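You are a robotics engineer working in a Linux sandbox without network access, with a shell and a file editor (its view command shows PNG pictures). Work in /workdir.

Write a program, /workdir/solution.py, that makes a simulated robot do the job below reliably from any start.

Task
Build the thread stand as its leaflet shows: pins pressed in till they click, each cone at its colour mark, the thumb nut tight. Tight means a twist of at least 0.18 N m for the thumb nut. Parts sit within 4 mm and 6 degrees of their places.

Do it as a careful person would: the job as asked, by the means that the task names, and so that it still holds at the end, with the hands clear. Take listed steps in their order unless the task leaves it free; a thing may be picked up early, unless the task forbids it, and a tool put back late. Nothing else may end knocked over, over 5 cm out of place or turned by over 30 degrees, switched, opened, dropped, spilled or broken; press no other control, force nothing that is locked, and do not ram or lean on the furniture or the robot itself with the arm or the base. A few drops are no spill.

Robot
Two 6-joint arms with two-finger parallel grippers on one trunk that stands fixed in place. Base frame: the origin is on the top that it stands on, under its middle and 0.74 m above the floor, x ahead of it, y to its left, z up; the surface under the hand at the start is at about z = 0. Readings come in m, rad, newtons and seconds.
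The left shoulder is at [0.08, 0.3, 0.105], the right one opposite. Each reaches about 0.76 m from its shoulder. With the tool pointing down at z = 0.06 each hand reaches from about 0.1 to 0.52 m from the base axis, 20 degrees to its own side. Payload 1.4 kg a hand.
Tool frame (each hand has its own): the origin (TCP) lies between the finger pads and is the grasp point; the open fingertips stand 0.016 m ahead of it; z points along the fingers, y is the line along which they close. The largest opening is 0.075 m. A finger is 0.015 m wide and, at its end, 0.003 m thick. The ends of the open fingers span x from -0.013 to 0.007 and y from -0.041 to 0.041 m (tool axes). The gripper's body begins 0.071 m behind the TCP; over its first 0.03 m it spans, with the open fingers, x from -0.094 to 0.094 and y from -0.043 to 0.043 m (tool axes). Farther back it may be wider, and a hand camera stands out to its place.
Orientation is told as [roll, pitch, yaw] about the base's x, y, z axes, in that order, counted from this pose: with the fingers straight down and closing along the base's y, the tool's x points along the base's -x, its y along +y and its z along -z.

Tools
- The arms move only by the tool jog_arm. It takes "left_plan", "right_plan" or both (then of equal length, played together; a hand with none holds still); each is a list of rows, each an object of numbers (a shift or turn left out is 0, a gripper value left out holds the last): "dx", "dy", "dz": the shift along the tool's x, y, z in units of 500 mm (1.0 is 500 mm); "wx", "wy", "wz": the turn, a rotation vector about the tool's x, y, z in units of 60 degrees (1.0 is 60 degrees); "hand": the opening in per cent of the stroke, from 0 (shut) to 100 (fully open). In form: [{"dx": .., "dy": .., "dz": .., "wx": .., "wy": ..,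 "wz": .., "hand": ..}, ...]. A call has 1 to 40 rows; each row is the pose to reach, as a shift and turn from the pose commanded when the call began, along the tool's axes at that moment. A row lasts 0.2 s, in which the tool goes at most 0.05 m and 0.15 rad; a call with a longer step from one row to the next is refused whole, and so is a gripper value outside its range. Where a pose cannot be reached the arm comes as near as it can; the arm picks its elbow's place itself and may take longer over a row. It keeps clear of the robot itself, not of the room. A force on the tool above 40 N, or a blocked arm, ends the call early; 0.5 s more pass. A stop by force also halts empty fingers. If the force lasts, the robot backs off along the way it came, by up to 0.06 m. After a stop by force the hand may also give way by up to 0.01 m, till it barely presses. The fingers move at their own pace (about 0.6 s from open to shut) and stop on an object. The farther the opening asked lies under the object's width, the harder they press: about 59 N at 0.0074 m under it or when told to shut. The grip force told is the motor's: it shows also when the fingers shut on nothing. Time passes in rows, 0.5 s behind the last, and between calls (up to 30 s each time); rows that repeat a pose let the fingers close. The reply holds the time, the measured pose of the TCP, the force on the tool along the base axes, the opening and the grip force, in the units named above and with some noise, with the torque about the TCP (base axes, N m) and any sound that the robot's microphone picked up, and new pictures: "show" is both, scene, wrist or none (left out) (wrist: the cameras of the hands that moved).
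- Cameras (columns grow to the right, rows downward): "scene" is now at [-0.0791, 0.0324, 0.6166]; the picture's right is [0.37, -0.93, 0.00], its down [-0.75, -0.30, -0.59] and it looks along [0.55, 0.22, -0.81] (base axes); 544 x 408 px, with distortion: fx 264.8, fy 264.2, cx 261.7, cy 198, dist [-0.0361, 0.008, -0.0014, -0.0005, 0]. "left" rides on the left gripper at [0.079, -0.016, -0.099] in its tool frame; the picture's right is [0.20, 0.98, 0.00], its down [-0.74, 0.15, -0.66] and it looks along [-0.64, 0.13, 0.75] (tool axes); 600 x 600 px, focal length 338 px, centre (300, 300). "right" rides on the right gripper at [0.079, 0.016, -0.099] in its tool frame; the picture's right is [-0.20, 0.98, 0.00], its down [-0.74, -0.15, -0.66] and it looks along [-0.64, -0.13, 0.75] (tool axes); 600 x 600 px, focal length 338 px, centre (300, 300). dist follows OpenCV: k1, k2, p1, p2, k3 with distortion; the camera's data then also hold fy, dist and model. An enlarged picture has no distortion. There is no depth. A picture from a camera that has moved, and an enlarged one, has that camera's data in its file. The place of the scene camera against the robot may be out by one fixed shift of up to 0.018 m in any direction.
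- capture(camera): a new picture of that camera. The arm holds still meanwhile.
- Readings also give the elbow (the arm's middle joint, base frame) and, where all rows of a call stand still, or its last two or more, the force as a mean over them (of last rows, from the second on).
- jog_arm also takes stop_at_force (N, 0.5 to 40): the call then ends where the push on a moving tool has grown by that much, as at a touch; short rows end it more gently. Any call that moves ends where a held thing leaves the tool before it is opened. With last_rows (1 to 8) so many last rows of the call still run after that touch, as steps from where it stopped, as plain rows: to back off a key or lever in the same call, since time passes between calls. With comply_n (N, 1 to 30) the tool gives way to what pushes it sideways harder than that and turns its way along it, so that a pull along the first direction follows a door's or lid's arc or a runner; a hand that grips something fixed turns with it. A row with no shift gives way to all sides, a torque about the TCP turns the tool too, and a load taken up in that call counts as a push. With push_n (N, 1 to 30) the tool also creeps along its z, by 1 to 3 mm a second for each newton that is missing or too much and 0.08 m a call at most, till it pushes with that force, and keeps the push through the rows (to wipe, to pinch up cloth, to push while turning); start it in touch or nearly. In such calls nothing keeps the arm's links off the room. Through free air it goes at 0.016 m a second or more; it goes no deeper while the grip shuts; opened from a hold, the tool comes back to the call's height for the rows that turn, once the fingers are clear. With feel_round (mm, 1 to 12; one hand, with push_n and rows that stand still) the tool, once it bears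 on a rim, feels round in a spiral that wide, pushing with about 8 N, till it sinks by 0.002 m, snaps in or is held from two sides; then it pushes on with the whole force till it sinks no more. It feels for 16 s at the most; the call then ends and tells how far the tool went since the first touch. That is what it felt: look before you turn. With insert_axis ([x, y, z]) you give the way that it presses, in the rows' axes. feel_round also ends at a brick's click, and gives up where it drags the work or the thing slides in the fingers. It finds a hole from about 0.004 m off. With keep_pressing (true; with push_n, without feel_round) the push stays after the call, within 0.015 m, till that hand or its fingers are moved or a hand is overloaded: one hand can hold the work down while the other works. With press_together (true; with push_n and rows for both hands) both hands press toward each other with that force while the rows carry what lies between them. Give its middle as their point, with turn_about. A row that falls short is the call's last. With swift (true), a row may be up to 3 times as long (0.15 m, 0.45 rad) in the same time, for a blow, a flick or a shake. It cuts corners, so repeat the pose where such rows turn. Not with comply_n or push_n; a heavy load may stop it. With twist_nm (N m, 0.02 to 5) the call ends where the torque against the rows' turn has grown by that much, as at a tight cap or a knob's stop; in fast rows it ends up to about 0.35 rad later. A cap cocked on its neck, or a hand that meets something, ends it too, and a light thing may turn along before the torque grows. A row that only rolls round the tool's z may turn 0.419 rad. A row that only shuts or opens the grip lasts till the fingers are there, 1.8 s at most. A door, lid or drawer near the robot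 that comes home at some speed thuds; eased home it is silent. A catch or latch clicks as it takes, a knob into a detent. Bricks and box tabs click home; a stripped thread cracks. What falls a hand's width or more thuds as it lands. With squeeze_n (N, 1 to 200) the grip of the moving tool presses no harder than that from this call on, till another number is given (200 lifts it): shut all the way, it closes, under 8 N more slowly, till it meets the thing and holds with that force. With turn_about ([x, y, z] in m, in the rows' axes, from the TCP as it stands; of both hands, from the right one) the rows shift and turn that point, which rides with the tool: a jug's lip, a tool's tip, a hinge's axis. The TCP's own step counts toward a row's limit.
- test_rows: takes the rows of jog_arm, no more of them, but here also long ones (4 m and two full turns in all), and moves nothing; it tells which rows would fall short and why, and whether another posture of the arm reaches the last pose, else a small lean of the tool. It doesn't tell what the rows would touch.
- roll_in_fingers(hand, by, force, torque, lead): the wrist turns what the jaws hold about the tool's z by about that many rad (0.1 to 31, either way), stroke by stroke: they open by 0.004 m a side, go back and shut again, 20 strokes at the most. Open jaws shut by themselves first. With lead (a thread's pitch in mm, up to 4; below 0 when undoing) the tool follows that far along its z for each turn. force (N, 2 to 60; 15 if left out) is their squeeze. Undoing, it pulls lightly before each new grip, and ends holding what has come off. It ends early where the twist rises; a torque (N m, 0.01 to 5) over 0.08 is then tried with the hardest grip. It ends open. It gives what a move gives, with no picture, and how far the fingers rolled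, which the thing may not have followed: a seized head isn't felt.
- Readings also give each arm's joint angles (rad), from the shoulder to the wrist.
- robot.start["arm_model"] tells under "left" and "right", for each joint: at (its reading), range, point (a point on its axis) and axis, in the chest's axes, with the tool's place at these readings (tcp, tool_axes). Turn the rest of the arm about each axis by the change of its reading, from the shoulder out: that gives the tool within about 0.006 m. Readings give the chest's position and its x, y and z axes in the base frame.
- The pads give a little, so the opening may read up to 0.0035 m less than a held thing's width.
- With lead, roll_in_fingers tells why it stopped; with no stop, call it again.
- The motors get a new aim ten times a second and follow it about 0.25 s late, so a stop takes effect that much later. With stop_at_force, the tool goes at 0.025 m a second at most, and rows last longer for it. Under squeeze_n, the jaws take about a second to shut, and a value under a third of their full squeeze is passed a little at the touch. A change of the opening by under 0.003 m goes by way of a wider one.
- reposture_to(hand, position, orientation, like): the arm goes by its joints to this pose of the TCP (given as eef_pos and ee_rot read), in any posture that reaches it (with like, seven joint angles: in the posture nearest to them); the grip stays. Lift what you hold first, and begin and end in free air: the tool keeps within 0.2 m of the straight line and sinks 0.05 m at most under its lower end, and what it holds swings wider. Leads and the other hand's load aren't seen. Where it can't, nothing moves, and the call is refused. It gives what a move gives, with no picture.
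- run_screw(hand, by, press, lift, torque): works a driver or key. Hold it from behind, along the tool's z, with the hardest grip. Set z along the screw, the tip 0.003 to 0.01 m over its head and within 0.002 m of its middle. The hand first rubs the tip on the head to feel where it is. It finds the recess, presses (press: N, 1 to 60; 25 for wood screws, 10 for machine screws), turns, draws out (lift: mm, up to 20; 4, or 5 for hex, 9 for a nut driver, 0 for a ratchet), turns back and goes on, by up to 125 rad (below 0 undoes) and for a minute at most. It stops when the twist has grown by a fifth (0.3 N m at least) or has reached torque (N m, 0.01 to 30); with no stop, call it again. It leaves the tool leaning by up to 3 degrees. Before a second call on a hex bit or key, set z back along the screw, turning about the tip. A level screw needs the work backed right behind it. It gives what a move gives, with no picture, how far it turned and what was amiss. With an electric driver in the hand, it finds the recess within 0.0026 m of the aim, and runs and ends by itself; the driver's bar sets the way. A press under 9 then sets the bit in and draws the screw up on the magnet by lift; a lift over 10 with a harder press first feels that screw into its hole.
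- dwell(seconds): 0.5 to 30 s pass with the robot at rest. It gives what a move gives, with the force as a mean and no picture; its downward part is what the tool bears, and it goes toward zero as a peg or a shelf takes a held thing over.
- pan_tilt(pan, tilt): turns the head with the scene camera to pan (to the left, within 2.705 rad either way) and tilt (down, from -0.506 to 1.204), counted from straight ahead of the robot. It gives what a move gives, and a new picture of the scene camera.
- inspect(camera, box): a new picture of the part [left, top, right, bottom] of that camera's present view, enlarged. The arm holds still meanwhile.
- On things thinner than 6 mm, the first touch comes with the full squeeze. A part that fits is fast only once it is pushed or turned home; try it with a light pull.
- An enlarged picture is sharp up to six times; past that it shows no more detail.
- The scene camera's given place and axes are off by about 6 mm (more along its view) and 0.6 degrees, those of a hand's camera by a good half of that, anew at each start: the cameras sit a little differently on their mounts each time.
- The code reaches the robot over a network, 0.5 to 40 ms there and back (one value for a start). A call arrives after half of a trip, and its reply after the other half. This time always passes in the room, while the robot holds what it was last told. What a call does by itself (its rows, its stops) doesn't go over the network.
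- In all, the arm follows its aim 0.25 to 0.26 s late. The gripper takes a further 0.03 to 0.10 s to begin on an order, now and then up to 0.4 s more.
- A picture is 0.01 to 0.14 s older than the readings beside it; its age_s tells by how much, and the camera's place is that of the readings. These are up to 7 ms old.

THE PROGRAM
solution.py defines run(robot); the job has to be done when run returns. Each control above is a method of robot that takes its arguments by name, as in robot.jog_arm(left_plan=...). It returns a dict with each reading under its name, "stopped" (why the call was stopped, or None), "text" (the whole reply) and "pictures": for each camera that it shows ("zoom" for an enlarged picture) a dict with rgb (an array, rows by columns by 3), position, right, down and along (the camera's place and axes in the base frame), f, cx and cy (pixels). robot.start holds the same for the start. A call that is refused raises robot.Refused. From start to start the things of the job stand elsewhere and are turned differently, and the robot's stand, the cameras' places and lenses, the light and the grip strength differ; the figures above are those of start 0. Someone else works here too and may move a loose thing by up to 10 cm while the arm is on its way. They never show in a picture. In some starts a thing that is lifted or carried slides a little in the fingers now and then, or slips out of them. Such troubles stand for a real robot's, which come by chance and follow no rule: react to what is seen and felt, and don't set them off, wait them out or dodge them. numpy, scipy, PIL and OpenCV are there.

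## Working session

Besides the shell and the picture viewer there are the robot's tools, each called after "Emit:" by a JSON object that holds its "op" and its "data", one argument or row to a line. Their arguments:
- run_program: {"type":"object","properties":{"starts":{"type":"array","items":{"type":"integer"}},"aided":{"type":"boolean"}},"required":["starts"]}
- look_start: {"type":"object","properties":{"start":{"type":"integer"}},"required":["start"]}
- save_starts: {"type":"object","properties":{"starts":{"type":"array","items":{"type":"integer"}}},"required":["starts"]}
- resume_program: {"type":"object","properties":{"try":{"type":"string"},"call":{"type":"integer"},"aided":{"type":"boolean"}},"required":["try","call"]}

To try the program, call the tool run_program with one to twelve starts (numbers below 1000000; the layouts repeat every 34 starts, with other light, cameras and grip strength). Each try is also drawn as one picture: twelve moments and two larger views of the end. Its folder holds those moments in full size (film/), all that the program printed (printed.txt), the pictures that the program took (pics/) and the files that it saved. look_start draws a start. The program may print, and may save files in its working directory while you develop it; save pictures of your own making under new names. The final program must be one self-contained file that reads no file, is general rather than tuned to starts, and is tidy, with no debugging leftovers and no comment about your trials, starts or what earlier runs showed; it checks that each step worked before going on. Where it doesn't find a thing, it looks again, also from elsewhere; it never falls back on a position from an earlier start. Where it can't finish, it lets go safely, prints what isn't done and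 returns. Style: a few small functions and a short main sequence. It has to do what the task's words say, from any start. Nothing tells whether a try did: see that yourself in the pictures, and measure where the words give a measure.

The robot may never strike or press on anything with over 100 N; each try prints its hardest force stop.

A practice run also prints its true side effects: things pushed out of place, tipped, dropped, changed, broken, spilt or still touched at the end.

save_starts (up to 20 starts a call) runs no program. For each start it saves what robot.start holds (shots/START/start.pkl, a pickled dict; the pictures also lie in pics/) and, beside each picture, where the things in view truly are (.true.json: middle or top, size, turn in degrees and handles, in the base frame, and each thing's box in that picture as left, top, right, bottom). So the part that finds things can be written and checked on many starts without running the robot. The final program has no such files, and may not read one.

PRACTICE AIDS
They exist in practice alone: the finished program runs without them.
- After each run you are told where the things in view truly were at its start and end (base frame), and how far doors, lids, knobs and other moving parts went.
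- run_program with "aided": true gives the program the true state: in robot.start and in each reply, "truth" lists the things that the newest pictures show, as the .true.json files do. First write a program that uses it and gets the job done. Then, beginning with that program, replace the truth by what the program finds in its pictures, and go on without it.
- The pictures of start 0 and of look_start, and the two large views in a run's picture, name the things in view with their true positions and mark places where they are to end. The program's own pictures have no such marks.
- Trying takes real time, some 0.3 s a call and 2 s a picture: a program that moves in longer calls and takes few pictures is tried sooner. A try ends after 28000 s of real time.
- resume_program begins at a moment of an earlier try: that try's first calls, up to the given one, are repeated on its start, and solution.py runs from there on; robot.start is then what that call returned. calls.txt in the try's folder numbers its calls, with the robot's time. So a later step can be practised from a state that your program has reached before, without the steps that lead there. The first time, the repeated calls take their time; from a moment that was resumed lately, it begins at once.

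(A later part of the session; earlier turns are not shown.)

View /workdir/runs/032_start103/film.png

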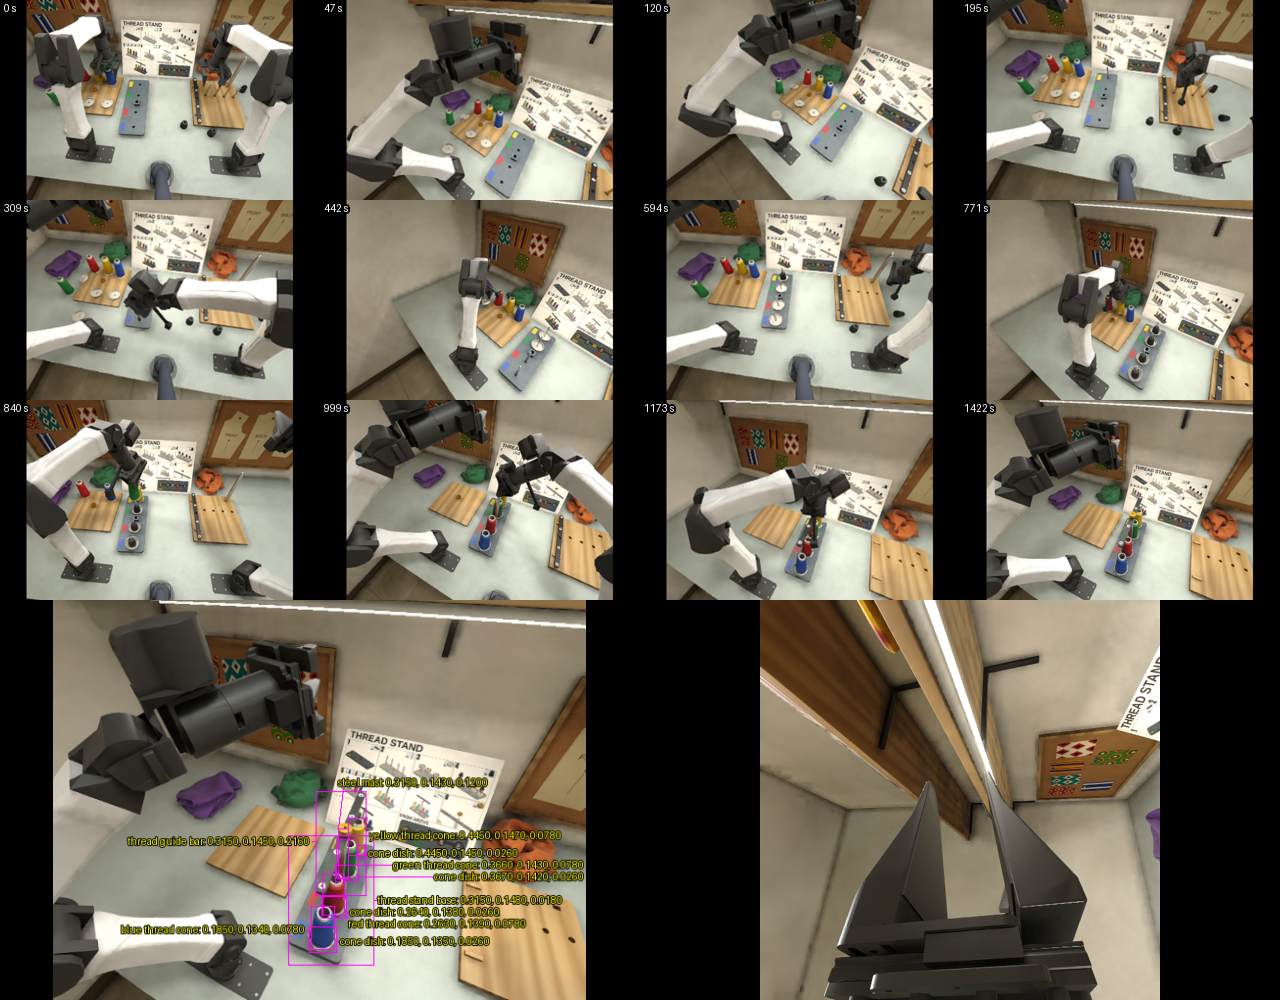

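```bash
cd /workdir && cp -r src bak/src_032 && cat src/30_belief.py src/40_world.py src/80_main.py
```

```text
# ---------------------------------------------------------------- what is known, and how well

LOCAL_ERROR = np.array([2.5, 1.5, 1.5, 2.5, 3, 2.5]) * 1e-3
HEAD_ERROR = np.array([0.3, 0.3, 0.3, 1.5, 1.5, 1.5]) * 1e-3
HOME = np.array([0, 0.43, 1.33, 1.38, 0, 0])


def spread(sigmas, frame=np.eye(4)):
    """Covariance of a pose error whose sigmas (mm and degrees) are given in another frame."""
    R = frame[:3, :3]
    lever = np.cross(frame[:3, 3], R.T).T
    A = np.block([[R, lever], [np.zeros((3, 3)), R]]) * sigmas * np.repeat([MM, DEG], 3)
    return A @ A.T


def in_series(matrix, other):
    """The inverse of (the inverse of a matrix, plus another); it works for singular matrices too."""
    return np.linalg.solve(np.eye(len(matrix)) + matrix @ other, matrix)


class Belief:
    """Kalman filter over six-vectors: the errors of the arms, of the cameras and of the parts' poses."""

    def __init__(self):
        self.x, self.P, self.slots = np.zeros(0), np.zeros((0, 0)), {}
        self.last_seen_from = {}
        for hand in SIDE:
            self.reset((hand, "zero"), np.diag([.008, .008, .008, .07, .05, .05]) ** 2)
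            self.reset((hand, "sag"), np.diag([1e-5, 5e-4, .001, .003, .008, .005]) ** 2, [0, 7e-4, .0012, .005, .012, 0])
            self.reset((hand, "foot"), spread([2, 2, 2.5, 0.4, 0.5, 0.3]), [0, 0, 0, 0, -0.01, 0])
            self.reset((hand, "local"), np.diag(LOCAL_ERROR) ** 2)
            self.reset((hand, "mount"), spread([2.5, 2.5, 5, 0.25, 0.25, 0.25]))
        self.reset(("scene", "shift"), spread([11, 11, 11, 0.01, 0.01, 0.01]))
        self.reset(("scene", "mount"), spread([4, 4, 8, 0.5, 0.5, 0.5]))
        self.reset(("scene", "local"), np.diag(HEAD_ERROR) ** 2)

    def __getitem__(self, key):
        return self.x[self.slots[key]]

    def reset(self, key, covariance, mean=0):
        if key not in self.slots:
            self.slots[key] = len(self.x) + np.arange(6)
            self.x, self.P = np.pad(self.x, (0, 6)), np.pad(self.P, (0, 6))
        self.fade(key, 0, covariance)
        self.x[self.slots[key]] = mean

    def fade(self, key, kept, covariance):
        """Keeps only a share of what is known about a six-vector and adds new doubt."""
        at = self.slots[key]
        self.x[at] *= kept
        self.P[:, at] *= kept
        self.P[at] *= np.reshape(kept, (-1, 1))
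        self.P[np.ix_(at, at)] += covariance

    def doubt(self, part, sigmas, frame=np.eye(4)):
        self.fade(part, 1, spread(sigmas, frame))

    def put(self, part, anchor, sigmas, parent=None, frame=np.eye(4)):
        part.parent, part.anchor = parent, anchor
        self.reset(part, spread(sigmas, frame))

    def rebase(self, part):
        """Takes a part's estimated error into its anchor."""
        at, move = self.slots[part], nudge(self[part])
        back = np.kron(np.eye(2), move[:3, :3].T)
        part.anchor, self.x[at] = part.anchor @ move, 0
        self.P[at] = back @ self.P[at]
        self.P[:, at] = self.P[:, at] @ back.T

    def moved_to(self, camera, state):
        """An arm or the head has moved, so a share of its small local error is new."""
        step = abs(state - self.last_seen_from.get(camera, state))
        if camera not in self.last_seen_from or step.max() > 0.0025:
            self.last_seen_from[camera] = state
            kept = 0 if camera == "scene" else np.exp(-(step + 0.005) / 0.1)
            sigmas = HEAD_ERROR if camera == "scene" else LOCAL_ERROR
            self.fade((camera, "local"), kept, np.diag(sigmas ** 2 * (1 - kept ** 2)))

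    def joint_error(self, hand, q):
        return self[hand, "zero"] + self[hand, "sag"] * weight_torques(*chain(hand, q)) + self[hand, "local"]

    def footing(self, hand):
        """Where the arm's foot truly stands, against where its readings put it."""
        error = nudge(self[hand, "foot"])
        at_home = forward(hand, [HOME, HOME + self.joint_error(hand, HOME) - self[hand, "local"]])[:, :3, 3]
        return shifted(error, at_home[0] - error[:3, :3] @ at_home[1])

    def tool(self, hand, q):
        """True tool poses for motor angles."""
        return self.footing(hand) @ forward(hand, q + self.joint_error(hand, q))

    def motors(self, hand, T):
        """Motor angles for true tool poses."""
        true = inverse(hand, inv(self.footing(hand)) @ T)
        return true - self.joint_error(hand, true - self[hand, "zero"])

    def own(self, part):
        """The part's pose in its parent's frame."""
        return part.anchor @ nudge(self[part])

    def where(self, part, joints):
        if part.parent is None:
            return self.own(part)
        if part.parent in SIDE:
            return self.tool(part.parent, joints[part.parent]) @ self.own(part)
        return self.where(part.parent, joints) @ self.own(part)

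    def camera(self, view):
        if view.name == "scene":
            return nudge(self["scene", "shift"]) @ view.told @ nudge(self["scene", "mount"] + self["scene", "local"])
        return self.tool(view.name, view.joints[view.name]) @ view.mount @ nudge(self[view.name, "mount"])

    def concerning(self, owner):
        """Indices of all that bears on the pose of a part, a hand or a camera."""
        if owner is None:
            return []
        if isinstance(owner, Part):
            return list(self.slots[owner]) + self.concerning(owner.parent)
        return [i for key, at in self.slots.items() if isinstance(key, tuple) and key[0] == owner for i in at]

    def linearise(self, predict, *owners):
        """A predicted pose and how it changes, in its own frame, with the state."""
        T, H = predict(), np.zeros((6, len(self.x)))
        at = sorted({i for owner in owners for i in self.concerning(owner)})
        nearby = []
        for i in at:
            self.x[i] += 1e-6
            nearby.append(predict())
            self.x[i] -= 1e-6
        H[:, at] = six(inv(T) @ np.array(nearby)).T / 1e-6
        return T, H

    def update(self, H, error, information):
        """Takes in a measured pose error with its information matrix."""
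        cross = self.P @ H.T
        gain = cross @ in_series(information, H @ cross)
        self.x += gain @ error
        self.P -= gain @ cross.T
        self.P = (self.P + self.P.T) / 2


# ---------------------------------------------------------------- the work place as the robot knows it

SHELF = block((430, 1500), (-1500, 1500), (590, 900))
POLE = [frustum(0, 62, 25, 55), block((-110, 35), (-45, 45), (0, 480)), placed(frustum(480, 90, 720, 90), pose((-0.09, 0, 0)))]
LEAFLET = wrapped([(160, 80, 0), (160, 600, 0), (355, 80, 270), (355, 600, 270), (400, 80, 0)],
                  [(-1, 0, 0.72), (0, 1, 0), (0, -1, 0), UP, -UP, (1, 0, 0)])
FEET = {hand: [placed(frustum(0, 42, 75, 42), pose(shoulder(hand) * [1, 1, 0])),
               placed(frustum(75, 56, 138, 52), pose(shoulder(hand) * [1, 1, 0])),
               placed(block((-37, 37), (-101, 101), (0, 8)), pose(shoulder(hand) * [1, 1, 0]))] for hand in SIDE}
PLINTHS = [placed(block((-37, 37), (-101, 101), (0, 72)), pose(shoulder(hand) * [1, 1, 0])) for hand in SIDE]
# What the robot's own guard keeps each arm out of.
GUARDED = {hand: np.vstack([swollen(PLINTHS + FEET[hand], 0.01), swollen(FEET[OTHER[hand]], 0.028)]) for hand in SIDE}
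CELL = 0.004
GRID = np.moveaxis(np.mgrid[0.02:0.62:CELL, -0.95:0.95:CELL, 0:1][..., 0], 0, -1)


def read_pose(reply, hand):
    return pose(reply[hand + "_eef_pos"], Rotation.from_euler("xyz", reply[hand + "_ee_rot"]).as_matrix() @ DOWN)


class World:
    """The robot's readings, the parts that have been found, and the pictures that tell where they are."""

    def __init__(self, robot):
        self.robot, self.belief = robot, Belief()
        self.kit = [Part(kind) for kind in ("base", "rack", "board", "mast", "bar")] + [Part("cone", colour) for colour in THREAD]
        self.kit += [Part(kind) for kind in ("holder", "dish", "pin") for _ in HOLES] + [Part("nut")]
        self.base, self.parts, self.seats, self.joints, self.widths = self.kit[0], [], [], {}, {}
        self.random, self.troubles = np.random.default_rng(0), 0
        self.colours, self.clues, self.suspect = None, [], []
        self.covered, self.bare = np.zeros((2, *GRID.shape[:2]), bool)
        self.heaps = np.zeros(GRID.shape[:2], "f4")
        self.note(robot.start)
        self.pictures = dict(robot.start["pictures"])
        self.mounts = {hand: inv(read_pose(robot.start, hand)) @ told_pose(self.pictures[hand]) for hand in SIDE}
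        self.arms = {hand: Arm(self, hand) for hand in SIDE}

    def note(self, reply):
        self.just_seen = {}
        for hand in SIDE:
            self.joints[hand] = inverse(hand, read_pose(reply, hand))
            self.widths[hand] = reply[hand + "_grip_width"]
        return reply

    def where(self, part):
        return self.belief.where(part, self.joints)

    def middle(self, part):
        return point(self.where(part), part.middle)

    def tool(self, hand):
        return self.belief.tool(hand, self.joints[hand])

    def all(self, kind):
        return [part for part in self.parts if part.kind == kind]

    def add(self, part, anchor, sigmas, parent=None):
        """Enters a part anew, with the doubt (mm and degrees, along the parent's axes) about its middle."""
        self.belief.put(part, anchor, sigmas, parent, pose(part.middle, anchor[:3, :3].T))
        part.astray = part.fitted = False
        if part not in self.parts:
            self.parts.append(part)
        return part

    def lose(self, part):
        if part in self.parts:
            self.parts.remove(part)

    def solids(self, *but):
        """The furniture, the arms' feet, the leaflet and the parts, but for some parts and hands."""
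        feet = [solid for hand in SIDE if hand not in but for solid in FEET[hand]]
        leaflet = [placed(LEAFLET, self.where(rack)) for rack in self.all("rack")]
        parts = [placed(part.solids, self.where(part)) for part in self.parts if part not in but]
        return np.concatenate([[SHELF] + POLE + feet + leaflet] + parts)

    def heap_height(self, places):
        """How high other things are taken to lie on the table at some places; lower after repeated trouble."""
        heights = sample(self.heaps, (places - GRID[0, 0])[..., 1::-1] / CELL + 0.5)
        return np.maximum(heights - 0.011 * self.troubles, 0)

    def view(self, name, picture):
        return View(name, picture, self.joints, self.widths, self.mounts.get(name))

    def in_sight(self, view, *but, margin=0.0):
        """A test that tells which points of the room a view shows, clear of the robot by a margin."""
        camera = self.belief.camera(view)
        hands = [placed(hand_solids(view.widths[hand]), self.belief.tool(hand, view.joints[hand])) for hand in SIDE]
        feet = [swollen(FEET[hand][:2], margin) for hand in SIDE if margin]
        solids = np.concatenate([self.solids(*but)[1 + len(POLE):]] + hands + feet)
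        arms = [self.balls(hand, view.joints[hand]) for hand in SIDE if hand != view.name]
        bulky = np.r_[:len(LINK_RADII), -len(CAMERA_BALLS):0]

        def test(points):
            eye = camera[:3, 3]
            seen = view.shows(view.pixels(carry(inv(camera), points)))
            seen[seen] = ~hidden(eye, points[seen] + 0.003 * unit(eye - points[seen]), solids, 0.0006)
            for centres, radii in arms:
                seen[seen] = sight_gap(eye, points[seen], centres[bulky], 0.85 * radii[bulky]) > margin
            return seen
        return test

    def balls(self, hand, q, width=None, load=None):
        """Balls that fill an arm where it truly is at these motor angles."""
        width = self.widths[hand] if width is None else width
        centres, radii = arm_balls(hand, q + self.belief.joint_error(hand, q), width, load)
        return carry(self.belief.footing(hand), centres), radii

    def take_in(self, view, predict, owner, edges_at, least_share, floor, stray=None):
        """Fits edges to a view and, if enough of them are found, lets the filter take in the result.

        With stray, the covariance of a move that the owner may have made, a clearly better fit farther off wins,
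        unless a good view since the last move of an arm has ruled that out.
        """
        self.belief.moved_to(view.name, view.joints.get(view.name, view.told[:3, 3]))
        T, H = self.belief.linearise(predict, view.name, owner)
        covariance = H @ self.belief.P @ H.T + floor
        fit = fit_edges(view, edges_at, T, covariance)
        if fit is None:
            return None
        if stray is not None:
            own, known = H[:, self.belief.slots[owner]], self.just_seen.get(owner, np.zeros((6, 6)))
            stray = in_series(stray, known)
            effort = 1200 if fit.share > 0.62 else 5000
            wide = fit.share < 0.92 and fit_edges(view, edges_at, T, covariance + own @ stray @ own.T, effort)
            if wide and wide.share > max(fit.share, least_share) + max(0.08, 4 / wide.count):
                self.belief.fade(owner, 1, stray)
                fit = wide
            if fit.share > 0.7:
                self.just_seen[owner] = known + own.T @ in_series(fit.information, covariance) @ own
        if fit.share > 0.7:
            view.claim(fit.pose, edges_at(fit.pose))
        if fit.share >= least_share:
            self.belief.update(H, fit.error, in_series(fit.information, floor))
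        return fit.share

    def measure(self, view, part, stray=None, least_share=0.5):
        """Measures a part in a view. Gives the share of its edges that were found, or None if it is out of sight."""
        self.belief.rebase(part)
        in_sight, expected = self.in_sight(view, part), self.belief.where(part, view.joints)

        def edges_at(T):
            rows = part.edges(inv(T)[:3, 3])
            return rows[in_sight(carry(expected, rows[:, :3])) & view.shows(view.pixels(carry(T, rows[:, :3])))]

        floor = spread([0.15, 0.15, 0.15, 0.1, 0.1, 10 if part.kind == "mast" else 0.1], pose(part.middle))
        return self.take_in(view, lambda: inv(self.belief.camera(view)) @ self.belief.where(part, view.joints), part,
                            edges_at, least_share, floor, stray)

    def measure_fingers(self, view):
        """The open fingers show how the camera sits on its hand."""
        return self.take_in(view, lambda: inv(view.mount @ nudge(self.belief[view.name, "mount"])), None,
                            lambda T: finger_edges(view.widths[view.name]), 0.65, spread([0.9, 0.5, 0.9, 0.4, 0.4, 0.4]))

    def camera(self, name):
        if name in SIDE:
            return self.tool(name) @ self.mounts[name] @ nudge(self.belief[name, "mount"])
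        return self.belief.camera(self.view(name, self.pictures[name]))

    def turn_head(self, place):
        way = place - self.camera("scene")[:3, 3]
        slope = np.clip(np.arctan2(-way[2], norm(way[:2])), 0.3, 1.15)
        self.pictures["scene"] = self.robot.pan_tilt(pan=float(heading(way)), tilt=float(slope))["pictures"]["scene"]

    def look(self, name, place=None, radius=0.07):
        """A new view of a camera: its whole picture, or an enlarged one of what lies round a place."""
        if place is None:
            return self.view(name, self.robot.capture(camera=name)["pictures"][name])
        if name == "scene" and unit(point(inv(self.camera(name)), place))[2] < np.cos(0.35):
            self.turn_head(place)
        whole, local = self.view(name, self.pictures[name]), point(inv(self.camera(name)), place)
        half = whole.size / 2 * np.clip(2 * whole.f * radius / max(local[2], 0.01) / whole.size[1], 1 / 6, 1)
        middle = np.clip(whole.pixels(local), half, whole.size - half)
        box = np.r_[middle - half, middle + half].round().astype(int).tolist()
        return self.view(name, self.robot.inspect(camera=name, box=box)["pictures"]["zoom"])


# ---------------------------------------------------------------- the job

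ANY_GRIP = {hand: np.zeros(1) for hand in SIDE}


def get_ready(world):
    """Parks the arms, finds everything, and lets both hands take their bearings."""
    for hand, arm in world.arms.items():
        world.measure_fingers(world.view(hand, world.pictures[hand]))
        arm.relax()
        raised = pose(arm.tool[:3, 3] + 0.05 * UP, turn(1, -0.2) @ arm.tool[:3, :3])
        arm.follow(([world.belief.motors(hand, raised), TUCKED, PARKED[hand]], 0.8), learn=False)
    overview(world)
    for slab in (world.all("base") + world.all("rack") + world.all("board"))[:1]:
        for hand, side in SIDE.items():
            use(world, hand).travel(TUCKED + [heading(world.middle(slab) - shoulder(hand)) - 0.4 * side, 0, 0, 0, 0, 0])
            take_bearings(world, hand)
    search(world)
    if world.base not in world.parts:
        raise Failed("the base is nowhere to be seen")


def read_marks(world):
    """Notes the colour of the mark beside each of the base's holes, as the head's camera or else a hand's shows it."""
    base, tints = world.base, np.zeros((len(THREAD), len(HOLES)))
    patch = np.mgrid[-0.016:0.017:0.004, -0.007:0.008:0.002, 0:1].reshape(3, -1).T
    for camera in ("scene", *SIDE):
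        park(world)
        if camera in SIDE:
            watch(world, camera, point(world.where(base), (0, MARK_Y, SOCKET_TOP)))
        view = world.look(camera, world.middle(base), 0.18)
        if (world.measure(view, base, straying(world, base)) or 0) > 0.5:
            marks = carry(world.where(base), np.vstack([patch + (x, MARK_Y, BASE_TOP) for x in HOLES]))
            hue, saturation, _ = view.colours(view.pixels(carry(inv(world.belief.camera(view)), marks))).T
            alike = [abs(wrap(hue - PAINT[colour][0], 360)) < 25 for colour in THREAD]
            tints = np.maximum(tints, (alike * saturation * world.in_sight(view, base)(marks)).reshape(*tints.shape, -1).mean(2))
            holes, colours = linear_sum_assignment(tints.T, maximize=True)
            if np.sort(tints[colours, holes])[1] > 0.1:
                world.colours = [list(THREAD)[k] for k in colours]
                return
    world.lose(base)
    raise Failed("the colour marks can't be read")


def seats_for(world, kind):
    """The seats of a step, those first that lie farthest from the arm that is nearest to its parts."""
    supports = [part for part in world.all(STEPS[kind][0]) if part.fitted or part is world.base]
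    supports.sort(key=lambda support: world.belief.own(support)[0, 3])
    colours = world.colours if kind == "cone" else [None] * len(supports)
    seats = [Seat(world, kind, support, x, colour) for support, colour in zip(supports, colours)
             for x in (HOLES if kind == "pin" else [0])]
    hand = nearest_hand(sum(map(world.middle, world.all(kind)), np.zeros(3)))
    return sorted(seats, key=lambda seat: -norm(seat.at()[:3, 3] - shoulder(hand)))


def change_grip(world, taking, wanted):
    """Brings one of some parts a step nearer to a wanted grip; taking has the costs for each part and hand."""
    for part, hand in sorted(taking, key=lambda key: taking[key].min()):
        means = (by_hand, by_table) if part.kind in ("pin", "mast", "bar") and wanted is not ANY_GRIP else (by_table, by_hand)
        if np.isfinite(taking[part, hand]).any() and any(way(world, part, hand, wanted) for way in means):
            return
    hand = nearest_hand(world.middle(part))
    if part.parent is None:
        watched = watch(world, use(world, hand).hand, world.middle(part), part)
        if watched and not seen(world, hand, part) or world.troubles % 3 == 2:
            raise lost(world, part)
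    raise Failed(f"found no way to bring the {part.name}")


def advance(world, seat):
    """Does the next thing toward filling a seat: clears the base, changes the grip on a part, or fits one."""
    loose = [part for part in world.parts if part.kind in GRIPS and not part.fitted]
    for part in loose:
        if part.parent not in SIDE and any(part.name == each.name != "pin" and each.holds(part) for each in world.seats):
            part.fitted = True
            return
    held = [part for part in loose if part.parent in SIDE]
    in_the_way = [part for part in loose if ground(world, world.middle(part)) == BASE_TOP]
    parts = (held + in_the_way)[:1] or [part for part in loose if part.name == seat.name]
    if not parts:
        raise Failed(f"no {seat.name} is to be seen")
    taking = {(part, hand): ways_to_take(world, part, hand)[0] for part in parts for hand in SIDE}
    if parts[0].name != seat.name or parts[0].astray:
        return change_grip(world, taking, ANY_GRIP)
    fitting = {hand: seat.ways(parts[0], hand)[0] for hand in SIDE}
    part, hand = min(taking, key=lambda key: (taking[key] + fitting[key[1]]).min())
    if not np.isfinite(taking[part, hand] + fitting[hand]).any():
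        detours = world.random.uniform(40, 43, len(GRIPS[part.kind])) if world.troubles > 1 else np.inf
        wanted = {hand: np.minimum(seat.ways(part, hand, GRIPS[part.kind])[0], detours) for hand in SIDE}
        return change_grip(world, taking, wanted)
    take(world, hand, part, fitting[hand])
    fit(world, part, seat)


def get_clear(world):
    """Frees the hands from what they were at: a held part rises, and empty fingers open and draw back."""
    for arm in world.arms.values():
        with suppress(Failed):
            if arm.load:
                check_hold(world, arm, arm.load)
                if lift_of(world, arm.load) > LIFT or world.where(arm.load)[2, 3] < LIFT:
                    arm.slide(shifted(arm.tool, lift_of(world, arm.load) * UP), 0.12, learn=False)
        with suppress(Failed):
            if not arm.load and clearance(world, arm.hand, arm.q[None], world.solids(arm.hand))[0] < 0.008:
                arm.withdraw(LEAVING_GAP)


def attempt(world, name, action, *details):
    """Does an action and tells whether it worked. If not, it gets the hands clear and looks for what is lost."""
    try:
        action(world, *details)
        world.troubles, world.suspect = 0, []
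        return True
    except (Failed, world.robot.Refused) as trouble:
        print(f"Trouble with the {name}: {trouble}.")
    world.troubles += 1
    for arm in world.arms.values():
        arm.mishaps.append(arm.q)
    get_clear(world)
    with suppress(Failed):
        search(world)
    return False


def insist(world, name, action):
    if not any(attempt(world, name, action) for _ in range(7)):
        raise Failed(f"the trouble with the {name} lasts")


def fill(world, seats):
    """Fills some seats. One that gives trouble again and again waits for the others."""
    for _ in range(9 + 4 * len(seats)):
        seats = [seat for seat in seats if not seat.filled]
        if not seats:
            return
        if world.troubles > 24:
            break
        if not attempt(world, seats[0].name, advance, seats[0]) and world.troubles % 3 == 0:
            seats.append(seats.pop(0))
    raise Failed(f"the {seats[0].name} could not be fitted")


def screw_down(world):
    """Tightens the nut, which is first put on again if it has come off."""
    fill(world, world.seats)
    tighten(world)


def stand_back(world):
    """Puts down what the hands still hold, and parks them."""
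    for arm in list(world.arms.values()) * 3:
        with suppress(Failed, world.robot.Refused):
            if arm.load:
                by_table(world, arm.load, arm.hand, ANY_GRIP)
    with suppress(Failed):
        park(world)


def run(robot):
    world, last_steps = World(robot), ["tightening the nut", "squaring the bar"]
    try:
        get_ready(world)
        insist(world, "colour marks", read_marks)
        for kind in STEPS:
            world.seats += seats_for(world, kind)
            fill(world, world.seats)
        for name, action in (("nut", screw_down), ("bar", square_up)):
            insist(world, name, action)
            del last_steps[0]
        print("The thread stand is built.")
    except (Failed, robot.Refused) as trouble:
        undone = [f"fitting the {part.name}" for kind in STEPS for part in world.kit if part.kind == kind and not part.fitted]
        print(f"Giving up, as {trouble}. Not done: {', '.join(undone + last_steps)}.")
    stand_back(world)
```

```bash
cd /workdir && cat src/50_grips.py && sed -n '1,/def ways_to_turn/p' src/70_fitting.py; cat snap.py rp.py dev/top.py
```

```text
# ---------------------------------------------------------------- choosing how to hold a part

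TIP, PAD = np.array([-0.001, 0, 0.01]), np.array([-0.002, 0, 0.004])
Grip = namedtuple("Grip", "pose width cost taken", defaults=[False])


def grips(place, leans, best_lean, width, cost=0.0, axes=np.eye(3), pad=TIP):
    """Tool poses in a part's frame, with the pads about a place (mm) and the fingers leaning by these degrees."""
    return [Grip(pose(np.multiply(place, MM), axes @ turn(1, -lean * DEG) @ DOWN) @ pose(-pad), width * MM,
                 cost + min(((lean - best_lean) / 45) ** 2, 2)) for lean in leans]


def all_round(step):
    return [*range(-180, -60, 20), *range(-60, 61, step), *range(80, 180, 20)]


GRIPS = {
    "pin": grips(68 * UP, range(-30, 76, 10), 25, 8, pad=PAD) + grips(40 * UP, all_round(30), 25, 8, 3),
    "dish": grips(11.5 * UP, all_round(12), 25, 58) + grips(14 * UP, range(-36, 61, 12), 25, 58, 2),
    "holder": grips(9.5 * UP, all_round(12), 20, 34.5) + grips(13 * UP, range(-36, 61, 12), 20, 34.5, 1.5)
              + [grip for side in (1, -1) for grip in grips((0, 3 * -side, 20), [0], 0, 40, 4, turn(0, side * np.pi / 2))],
    "cone": grips(80 * UP, range(-84, 85, 12), 25, 40) + grips(50 * UP, all_round(15), 0, 44, 0.6)
            + grips(27 * UP, all_round(30), 0, 47, 3),
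    "mast": [grip for width, axes in ((12, np.eye(3)), (16, turn(2, np.pi / 2)))
             for height, cost, pad in ((170, 0, PAD), (140, 0.2, PAD), (95, 1, TIP))
             for grip in grips(height * UP, range(-108, 109, 12), 50, width, cost, axes, pad)],
    "bar": [grip for x, cost in ((0, 0), (-35, 0.3), (-70, 1.5), (70, 2.5))
            for grip in grips((x, 0, 3), range(-32, 49, 8), 25, 18, cost)]
           + [grip for x, cost in ((28, 0), (-60, 1.5)) for side in (1, -1)
              for grip in grips((x, 0, 4), range(-30, 31, 15), 0, 8, cost, turn(0, side * np.pi / 2), PAD)],
    "nut": grips(11.5 * UP, all_round(15) + [22, 38, 70], 30, 28),
}
BAR_ENDS = grips((-112, 0, 3), range(-48, 85, 12), 40, 18) + [
    grip for side in (1, -1) for grip in grips((-112, 0, 4), range(-45, 46, 15), 0, 8, 1, turn(0, side * np.pi / 2), PAD)]
NUT_TURNS = grips(11.5 * UP, (-30, 0, 15, 22, 30, 38, 45, 52, 60), 30, 28) + grips(14 * UP, (70, 80, 90), 30, 28, pad=PAD)
SPINS = {"mast": 2, "bar": 2}
SQUEEZE = {"pin": 200, "dish": 25, "holder": 30, "cone": 30, "mast": 200, "bar": 200, "nut": 200}
TAKING_GAP, NARROW_GAP, LEAVING_GAP, LIFT, BACK_OFF = 0.024, 0.009, 0.014, 0.035, 0.045


def backed(T, length=BACK_OFF):
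    """The tool drawn back from a grip."""
    return shifted(T, length * unit(0.35 * (UP - T[..., 2:3, 1] * T[..., :3, 1]) - T[..., :3, 2]))


def spins(part, count=24):
    """The turns about its axis that leave a part looking the same."""
    count = SPINS.get(part.kind, count)
    return spin(np.arange(count) * 2 * np.pi / count)


def posture_costs(q, least_room=0.045):
    """What it costs to go through a few postures (first axis), for many such runs."""
    room = leeway(q).min(0)
    return np.where(room > least_room, 0.04 / np.maximum(room - 0.02, 0.01) + (q[0, ..., 4:] ** 2) @ [0.4, 0.12], np.inf)


def hold_costs(world, part, hand, tools, grip, gap, rise, solids, watched=None):
    """What each of these tool poses costs: the fingers, opened by a gap, must get in or out, and the part must rise.

    After repeated trouble less room will do.
    """
    q = world.belief.motors(hand, np.array([tools, backed(tools, BACK_OFF / 2), backed(tools),
                                            shifted(tools, UP * rise / 2), shifted(tools, UP * rise)]))
    least_room, least_gap = (0.015, -0.003) if grip.taken else (0.04, -0.0015) if world.troubles > 1 else (0.06, 0.0005)
    costs = posture_costs(q, least_room) + world.arms[hand].qualms(q[1])
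    at = np.flatnonzero(np.isfinite(costs))
    if len(at):
        with_part = np.concatenate([solids, placed(part.solids, tools[0] @ inv(grip.pose))])
        opened = clearance(world, hand, q[:3, at].reshape(-1, 6), with_part, min(grip.width + gap, STROKE))
        risen = clearance(world, hand, q[3:, at].reshape(-1, 6), solids, grip.width)
        gaps = np.r_[opened, risen].reshape(5, -1)
        costs[at] += np.where(gaps.min(0) > least_gap, grip.cost + (0.002 / np.maximum(gaps, 0.001)).sum(0), np.inf)
        if watched is not None:
            centres, radii = world.balls(hand, q[4, at], grip.width)
            costs[at] += 0.8 * (sight_gap(world.camera("scene")[:3, 3], watched[None], centres, radii)[:, 0] < 0.006)
    return costs


def choices(world, part, hand):
    """The grip that a hand has on a part, or those with which it may take it."""
    if part.parent == hand:
        return [Grip(inv(world.belief.own(part)), world.widths[hand] + 0.002, 0, True)]
    return GRIPS[part.kind]


def ways_to_hold(world, part, hand, T, gap, rise, watched=None, among=None):
    """For each grip of a part that is at T, or turned in a way that looks the same: the least cost and its tool pose."""
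    turned, solids, ways = T @ spins(part, 24 + 10 * min(world.troubles, 4)), world.solids(hand, part), []
    for grip in among or choices(world, part, hand):
        costs = hold_costs(world, part, hand, turned @ grip.pose, grip, gap, rise, solids, watched)
        ways.append((costs.min(), turned[costs.argmin()] @ grip.pose))
    return [np.array(column) for column in zip(*ways)]


# ---------------------------------------------------------------- fitting parts

# The leaflet's steps: what carries each part, and the heights (mm) on that at which the part first meets it,
# is surely on its way, is let go, and comes to rest.
STEPS = {"pin": ("base", 18, 15.5, 7, 7), "dish": ("pin", 96, 90.5, 12, 12), "holder": ("pin", 96, 90.5, 33, 16),
         "cone": ("pin", 96, 90.5, 16, 16), "mast": ("base", 35, 28, 7, 7), "bar": ("mast", 225, 209, 205, 205),
         "nut": ("mast", 225, 222, 219, 219)}
HOVER = 0.028


class Seat:
    """The place of one part on the stand."""

    def __init__(self, world, kind, support, x=0.0, colour=None):
        self.world, self.support, self.name = world, support, Part(kind, colour).name
        heights = np.array(STEPS[kind][1:]) * MM
        self.local, self.visited = pose((x, 0, heights[-1])), False
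        self.depth, self.started_at, self.let_go_at = heights[:-1] - heights[-1]

    def at(self, height=0.0):
        return self.world.where(self.support) @ self.local @ pose(height * UP)

    def offset(self, part):
        return (inv(self.at()) @ self.world.where(part))[:3, 3]

    def holds(self, part):
        T = inv(self.at()) @ self.world.where(part)
        turned = abs(wrap(heading(T[:3, 0]), np.pi)) if part.kind in SPINS else 0
        return norm(point(T, part.middle) - part.middle) < 0.004 and tilt(T) < 5 * DEG and turned < 7 * DEG

    @property
    def filled(self):
        return any(part.fitted and part.name == self.name and norm(self.offset(part)) < 0.02 for part in self.world.parts)

    def ways(self, part, hand, among=None):
        """For each grip: the cost of fitting a part with it, and the tool's pose when it lets go."""
        return ways_to_hold(self.world, part, hand, self.at(self.let_go_at), LEAVING_GAP, self.depth - self.let_go_at + 0.02,
                            self.at(self.depth)[:3, 3], among)


class Fitting:
    """Takes a held part to its seat."""

    def __init__(self, world, part, seat):
        self.world, self.part, self.seat, self.arm = world, part, seat, use(world, part.parent)
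        costs, tools = seat.ways(part, self.arm.hand)
        if not np.isfinite(costs[0]):
            raise Failed(f"the {part.name} can't be fitted as it is held")
        self.turned = pose(R=(inv(seat.at()) @ tools[0] @ world.belief.own(part))[:3, :3])
        self.aside, self.cameras, seat.visited = np.zeros(6), [self.arm.hand, "scene"], True

    def tool_at(self, height):
        return self.seat.at(height) @ nudge(self.aside) @ self.turned @ inv(self.world.belief.own(self.part))

    @property
    def height(self):
        return self.seat.offset(self.part)[2]

    def look(self):
        """Measures the part and its seat together."""
        check_hold(self.world, self.arm, self.part)
        place = self.seat.at(self.seat.depth)[:3, 3]
        shares = [sight(self.world, camera, self.part, self.seat.support, place, 0.075) for camera in self.cameras]
        on_base = [each[self.world.base] for each in shares if each[self.world.base] is not None]
        if len(on_base) > 1 and max(on_base) < 0.4:
            raise lost(self.world, self.world.base)
        if max(each[self.part] or 0 for each in shares) < 0.45 and not self.call_helper():
            self.part.astray = True
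            raise Failed(f"the {self.part.name} has shifted in the fingers")

    def unsettle(self):
        """The pins and the mast have some play, so they may lean another way after a touch."""
        if self.seat.support.fitted:
            self.world.belief.fade(self.seat.support, 1, 0.5 * straying(self.world, self.seat.support))

    def push(self, force):
        self.arm.push(self.tool_at(self.height - 0.001), -force * UP, self.world.belief.own(self.part)[:3, 3])

    def hover(self):
        heights = self.seat.depth + np.linspace(HOVER, 0.016, 5)
        q = self.world.belief.motors(self.arm.hand, np.array([self.tool_at(height) for height in heights]))
        self.arm.travel(self.arm.motors(self.tool_at(heights[np.minimum(leeway(q), 0.04).argmax()])))
        if self.part.size > 0.1:
            sight(self.world, "scene", self.part, self.seat.support)
        self.look()

    def call_helper(self):
        """Lets the free hand's camera look on. Tells False if it does so already, or can't."""
        helper, place = OTHER[self.arm.hand], self.seat.at(self.seat.depth + 0.008)[:3, 3]
        if helper in self.cameras or not watch(self.world, helper, place, self.part, self.seat.support):
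            return False
        self.cameras.append(helper)
        self.look()
        return True

    def aim(self):
        """Lines the part up just over its seat, then comes down the same way, and deeper."""
        arm, depth = self.arm, self.seat.depth
        for _ in range(3):
            arm.approach(self.tool_at(depth + 0.019), self.tool_at(depth + 0.008))
            self.look()
            miss = arm.miss(self.tool_at(depth + 0.008), self.world.belief.own(self.part)[:3, 3])
            if norm(miss * [1, 1, 0.5]) < 0.0025:
                break
        arm.approach(self.tool_at(depth + 0.014), self.tool_at(self.seat.started_at - 0.0035), learn=False)

    def feel(self):
        """Pushes lightly if the part isn't on its way yet. One that has to go in square is twisted to and fro."""
        for twist in (0, 3, -3) if self.part.kind in SPINS else (0,):
            before = np.inf
            while self.seat.started_at - 0.0015 < self.height < before - 0.002:
                before, self.aside[5] = self.height, twist * DEG
                self.push(3)

    def enter(self):
        """Gets the part started on its seat; after a miss it tries a little to one side or another."""
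        missed_by = np.zeros(2)
        for misses, aside in enumerate(np.vstack([np.zeros((3, 3)), 0.0012 * ring(4), 0.0024 * ring(6)])):
            if misses == (0 if self.part.kind == "mast" else 2):
                self.call_helper()
            self.aside = np.pad(aside[:2] - 0.0007 * missed_by / max(norm(missed_by), 0.001), (0, 4))
            self.aim()
            self.feel()
            self.look()
            missed_by = self.seat.offset(self.part)[:2]
            if norm(self.seat.offset(self.part)) < self.seat.started_at and norm(missed_by) < 0.006:
                self.aside[:2] = 0
                return
            self.arm.slide(shifted(self.arm.tool, (self.seat.depth + 0.018 - self.height) * UP), 0.1, learn=False)
            self.world.belief.fade(self.part, 1, 0.1 * straying(self.world, self.part))
            self.unsettle()
        raise Failed(f"the {self.part.name} doesn't go on")

    def lower(self):
        """Takes the part down as far as it goes, and a pin on till it clicks."""
        self.arm.heard = ""
        self.arm.slide(self.tool_at(self.seat.let_go_at - 0.001), 0.12, learn=False)
        for force in {"pin": (7, 12, 16, 20), "mast": (4, 8, 12)}.get(self.part.kind, (2, 4)):
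            if "snap" in self.arm.heard if self.part.kind == "pin" else self.height < self.seat.let_go_at + 0.002:
                return
            self.push(force)
        if self.part.kind == "pin" and "snap" not in self.arm.heard:
            raise Failed("the pin doesn't click")
        if self.height > max(self.seat.let_go_at + 0.006, self.seat.started_at - 0.015):
            raise Failed(f"the {self.part.name} doesn't go down")

    def let_go(self):
        """Leaves the part and checks that it sits in its place, if need be from two sides. A pin's click has told that."""
        world, part, seat, hand = self.world, self.part, self.seat, self.arm.hand
        world.add(part, seat.local @ self.turned, [1, 1, 0.2 if part.kind == "pin" else 3, 1.5, 1.5, 2], seat.support)
        part.fitted = part.kind == "pin"
        self.arm.withdraw(LEAVING_GAP)
        self.unsettle()
        found = seen(world, hand, part)
        if not (part.fitted or found and seat.holds(part)):
            watch(world, hand, world.middle(part), part, seat.support)
            shares = [sight(world, camera, part, radius=0.13)[part] or 0 for camera in (hand, "scene")]
            if max(shares) < 0.5 and not found:
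                raise lost(world, part)
            if not seat.holds(part):
                raise Failed(f"the {part.name} doesn't sit in its place")
        part.fitted = True


def fit(world, part, seat):
    fitting = Fitting(world, part, seat)
    fitting.hover()
    fitting.enter()
    fitting.lower()
    fitting.let_go()


# ---------------------------------------------------------------- tightening the nut

PITCH, NUT_HOME, TIGHT = 0.001, 0.213, 0.22


def ways_to_turn(world, nut, hand):
import lib
from lib import *
def load(run,n):
    d=f'/workdir/runs/{run}/ov/{n:03d}';S=pickle.load(open(d+'.pkl','rb'))
    class R: start=pickle.load(open('/workdir/shots/0/start.pkl','rb'))
    W=World(R);B=W.belief;ob=lambda i:W.kit[i] if isinstance(i,int) else i
    W.joints,W.widths,W.mounts,B.x,B.last_seen_from=S['joints'],S['widths'],S['mounts'],S['x'],S['last'];B.slots={ob(k):x for k,x in S['slots'].items()}
    L=np.zeros((len(B.x),)*2);L[np.tril_indices(len(L))]=S['L'];B.P=L@L.T;W.parts=[ob(i) for i in S['parts']]
    for p,(a,b,c,e) in zip(W.kit,S['kit']): p.parent,p.anchor,p.astray,p.fitted=ob(a),b,c,e
    W.pictures={k:{**x,'rgb':np.zeros(x['rgb'],'u1')} for k,x in S['pics'].items()}
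    for a in W.arms.values(): a.command=a.q.copy()
    return W,W.view(S['name'],{**S['pic'],'rgb':cv2.imread(d+'_raw.jpg')[...,::-1].copy()})
def draw(W,v,p,P=None,im=None,c=(0,255,0)):
    im=(255*(np.arange(256)/255)**.75).astype('u1')[v.rgb] if im is None else im
    P=W.belief.where(p,v.joints) if P is None else P;T=inv(W.belief.camera(v))@P;rows=p.edges(inv(T)[:3,3]);rows=rows[W.in_sight(v,p)(carry(P,rows[:,:3]))]
    dots(im,v.pixels(carry(T,rows[:,:3])),c);return im
# rebuild the world of an untraced run from its saved scene pictures
import lib
from lib import *
def pic(run,k):
    f=glob.glob(f'runs/{run}/pics/{k:03d}_*.png')[0];c=json.load(open(f[:-3]+'json'));c['rgb']=cv2.imread(f)[...,::-1].copy();return c
def rebuild(run,upto):
    class R: start=pickle.load(open(f"shots/{run.split('start')[1]}/start.pkl",'rb'))
    W=World(R);W.joints=dict(PARKED)
    ks=sorted(int(f.split('/')[-1][:-9]) for f in glob.glob(f'runs/{run}/pics/*_zoom.png'));P=[pic(run,k) for k in ks if k<=upto];P=[p for p in P if p['position'][2]>.55 and p['position'][0]<0]
    def look(name,place=None,radius=.07):
        def cost(p):
            l=point(inv(told_pose(p)),place);u=l[:2]/l[2]*p['f']+[p['cx'],p['cy']];return norm(u-[272,204])/200+abs(np.log(p['f']*radius/l[2]/204))
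        return W.view('scene',min(P,key=cost))
    W.look=look;find(W,[W.view('scene',p) for p in P[:10]]);return W

def tops(): return [(t['name'][-4:],t['yaw'],t['tilt']) for t in ST['truth'] if t['name'][-4:] in(' bar','mast','base',' nut')]
_sw=swing
def swing(arm,ax,h,an,**k):
    r=_sw(arm,ax,h,an,**k)
    if an: log('  swing %.0f %.2f'%(an/DEG,r),tops(),'w %.1f'%(arm.width/MM))
    return r
_sq=square_up
def square_up(W):
    log('TIGHT',tops())
    try: _sq(W)
    finally: log('TIGHT squared %.1f'%(wrap(heading((inv(W.where(W.base))@W.where(W.all('bar')[0]))[:3,0]),np.pi)/DEG),tops())
```

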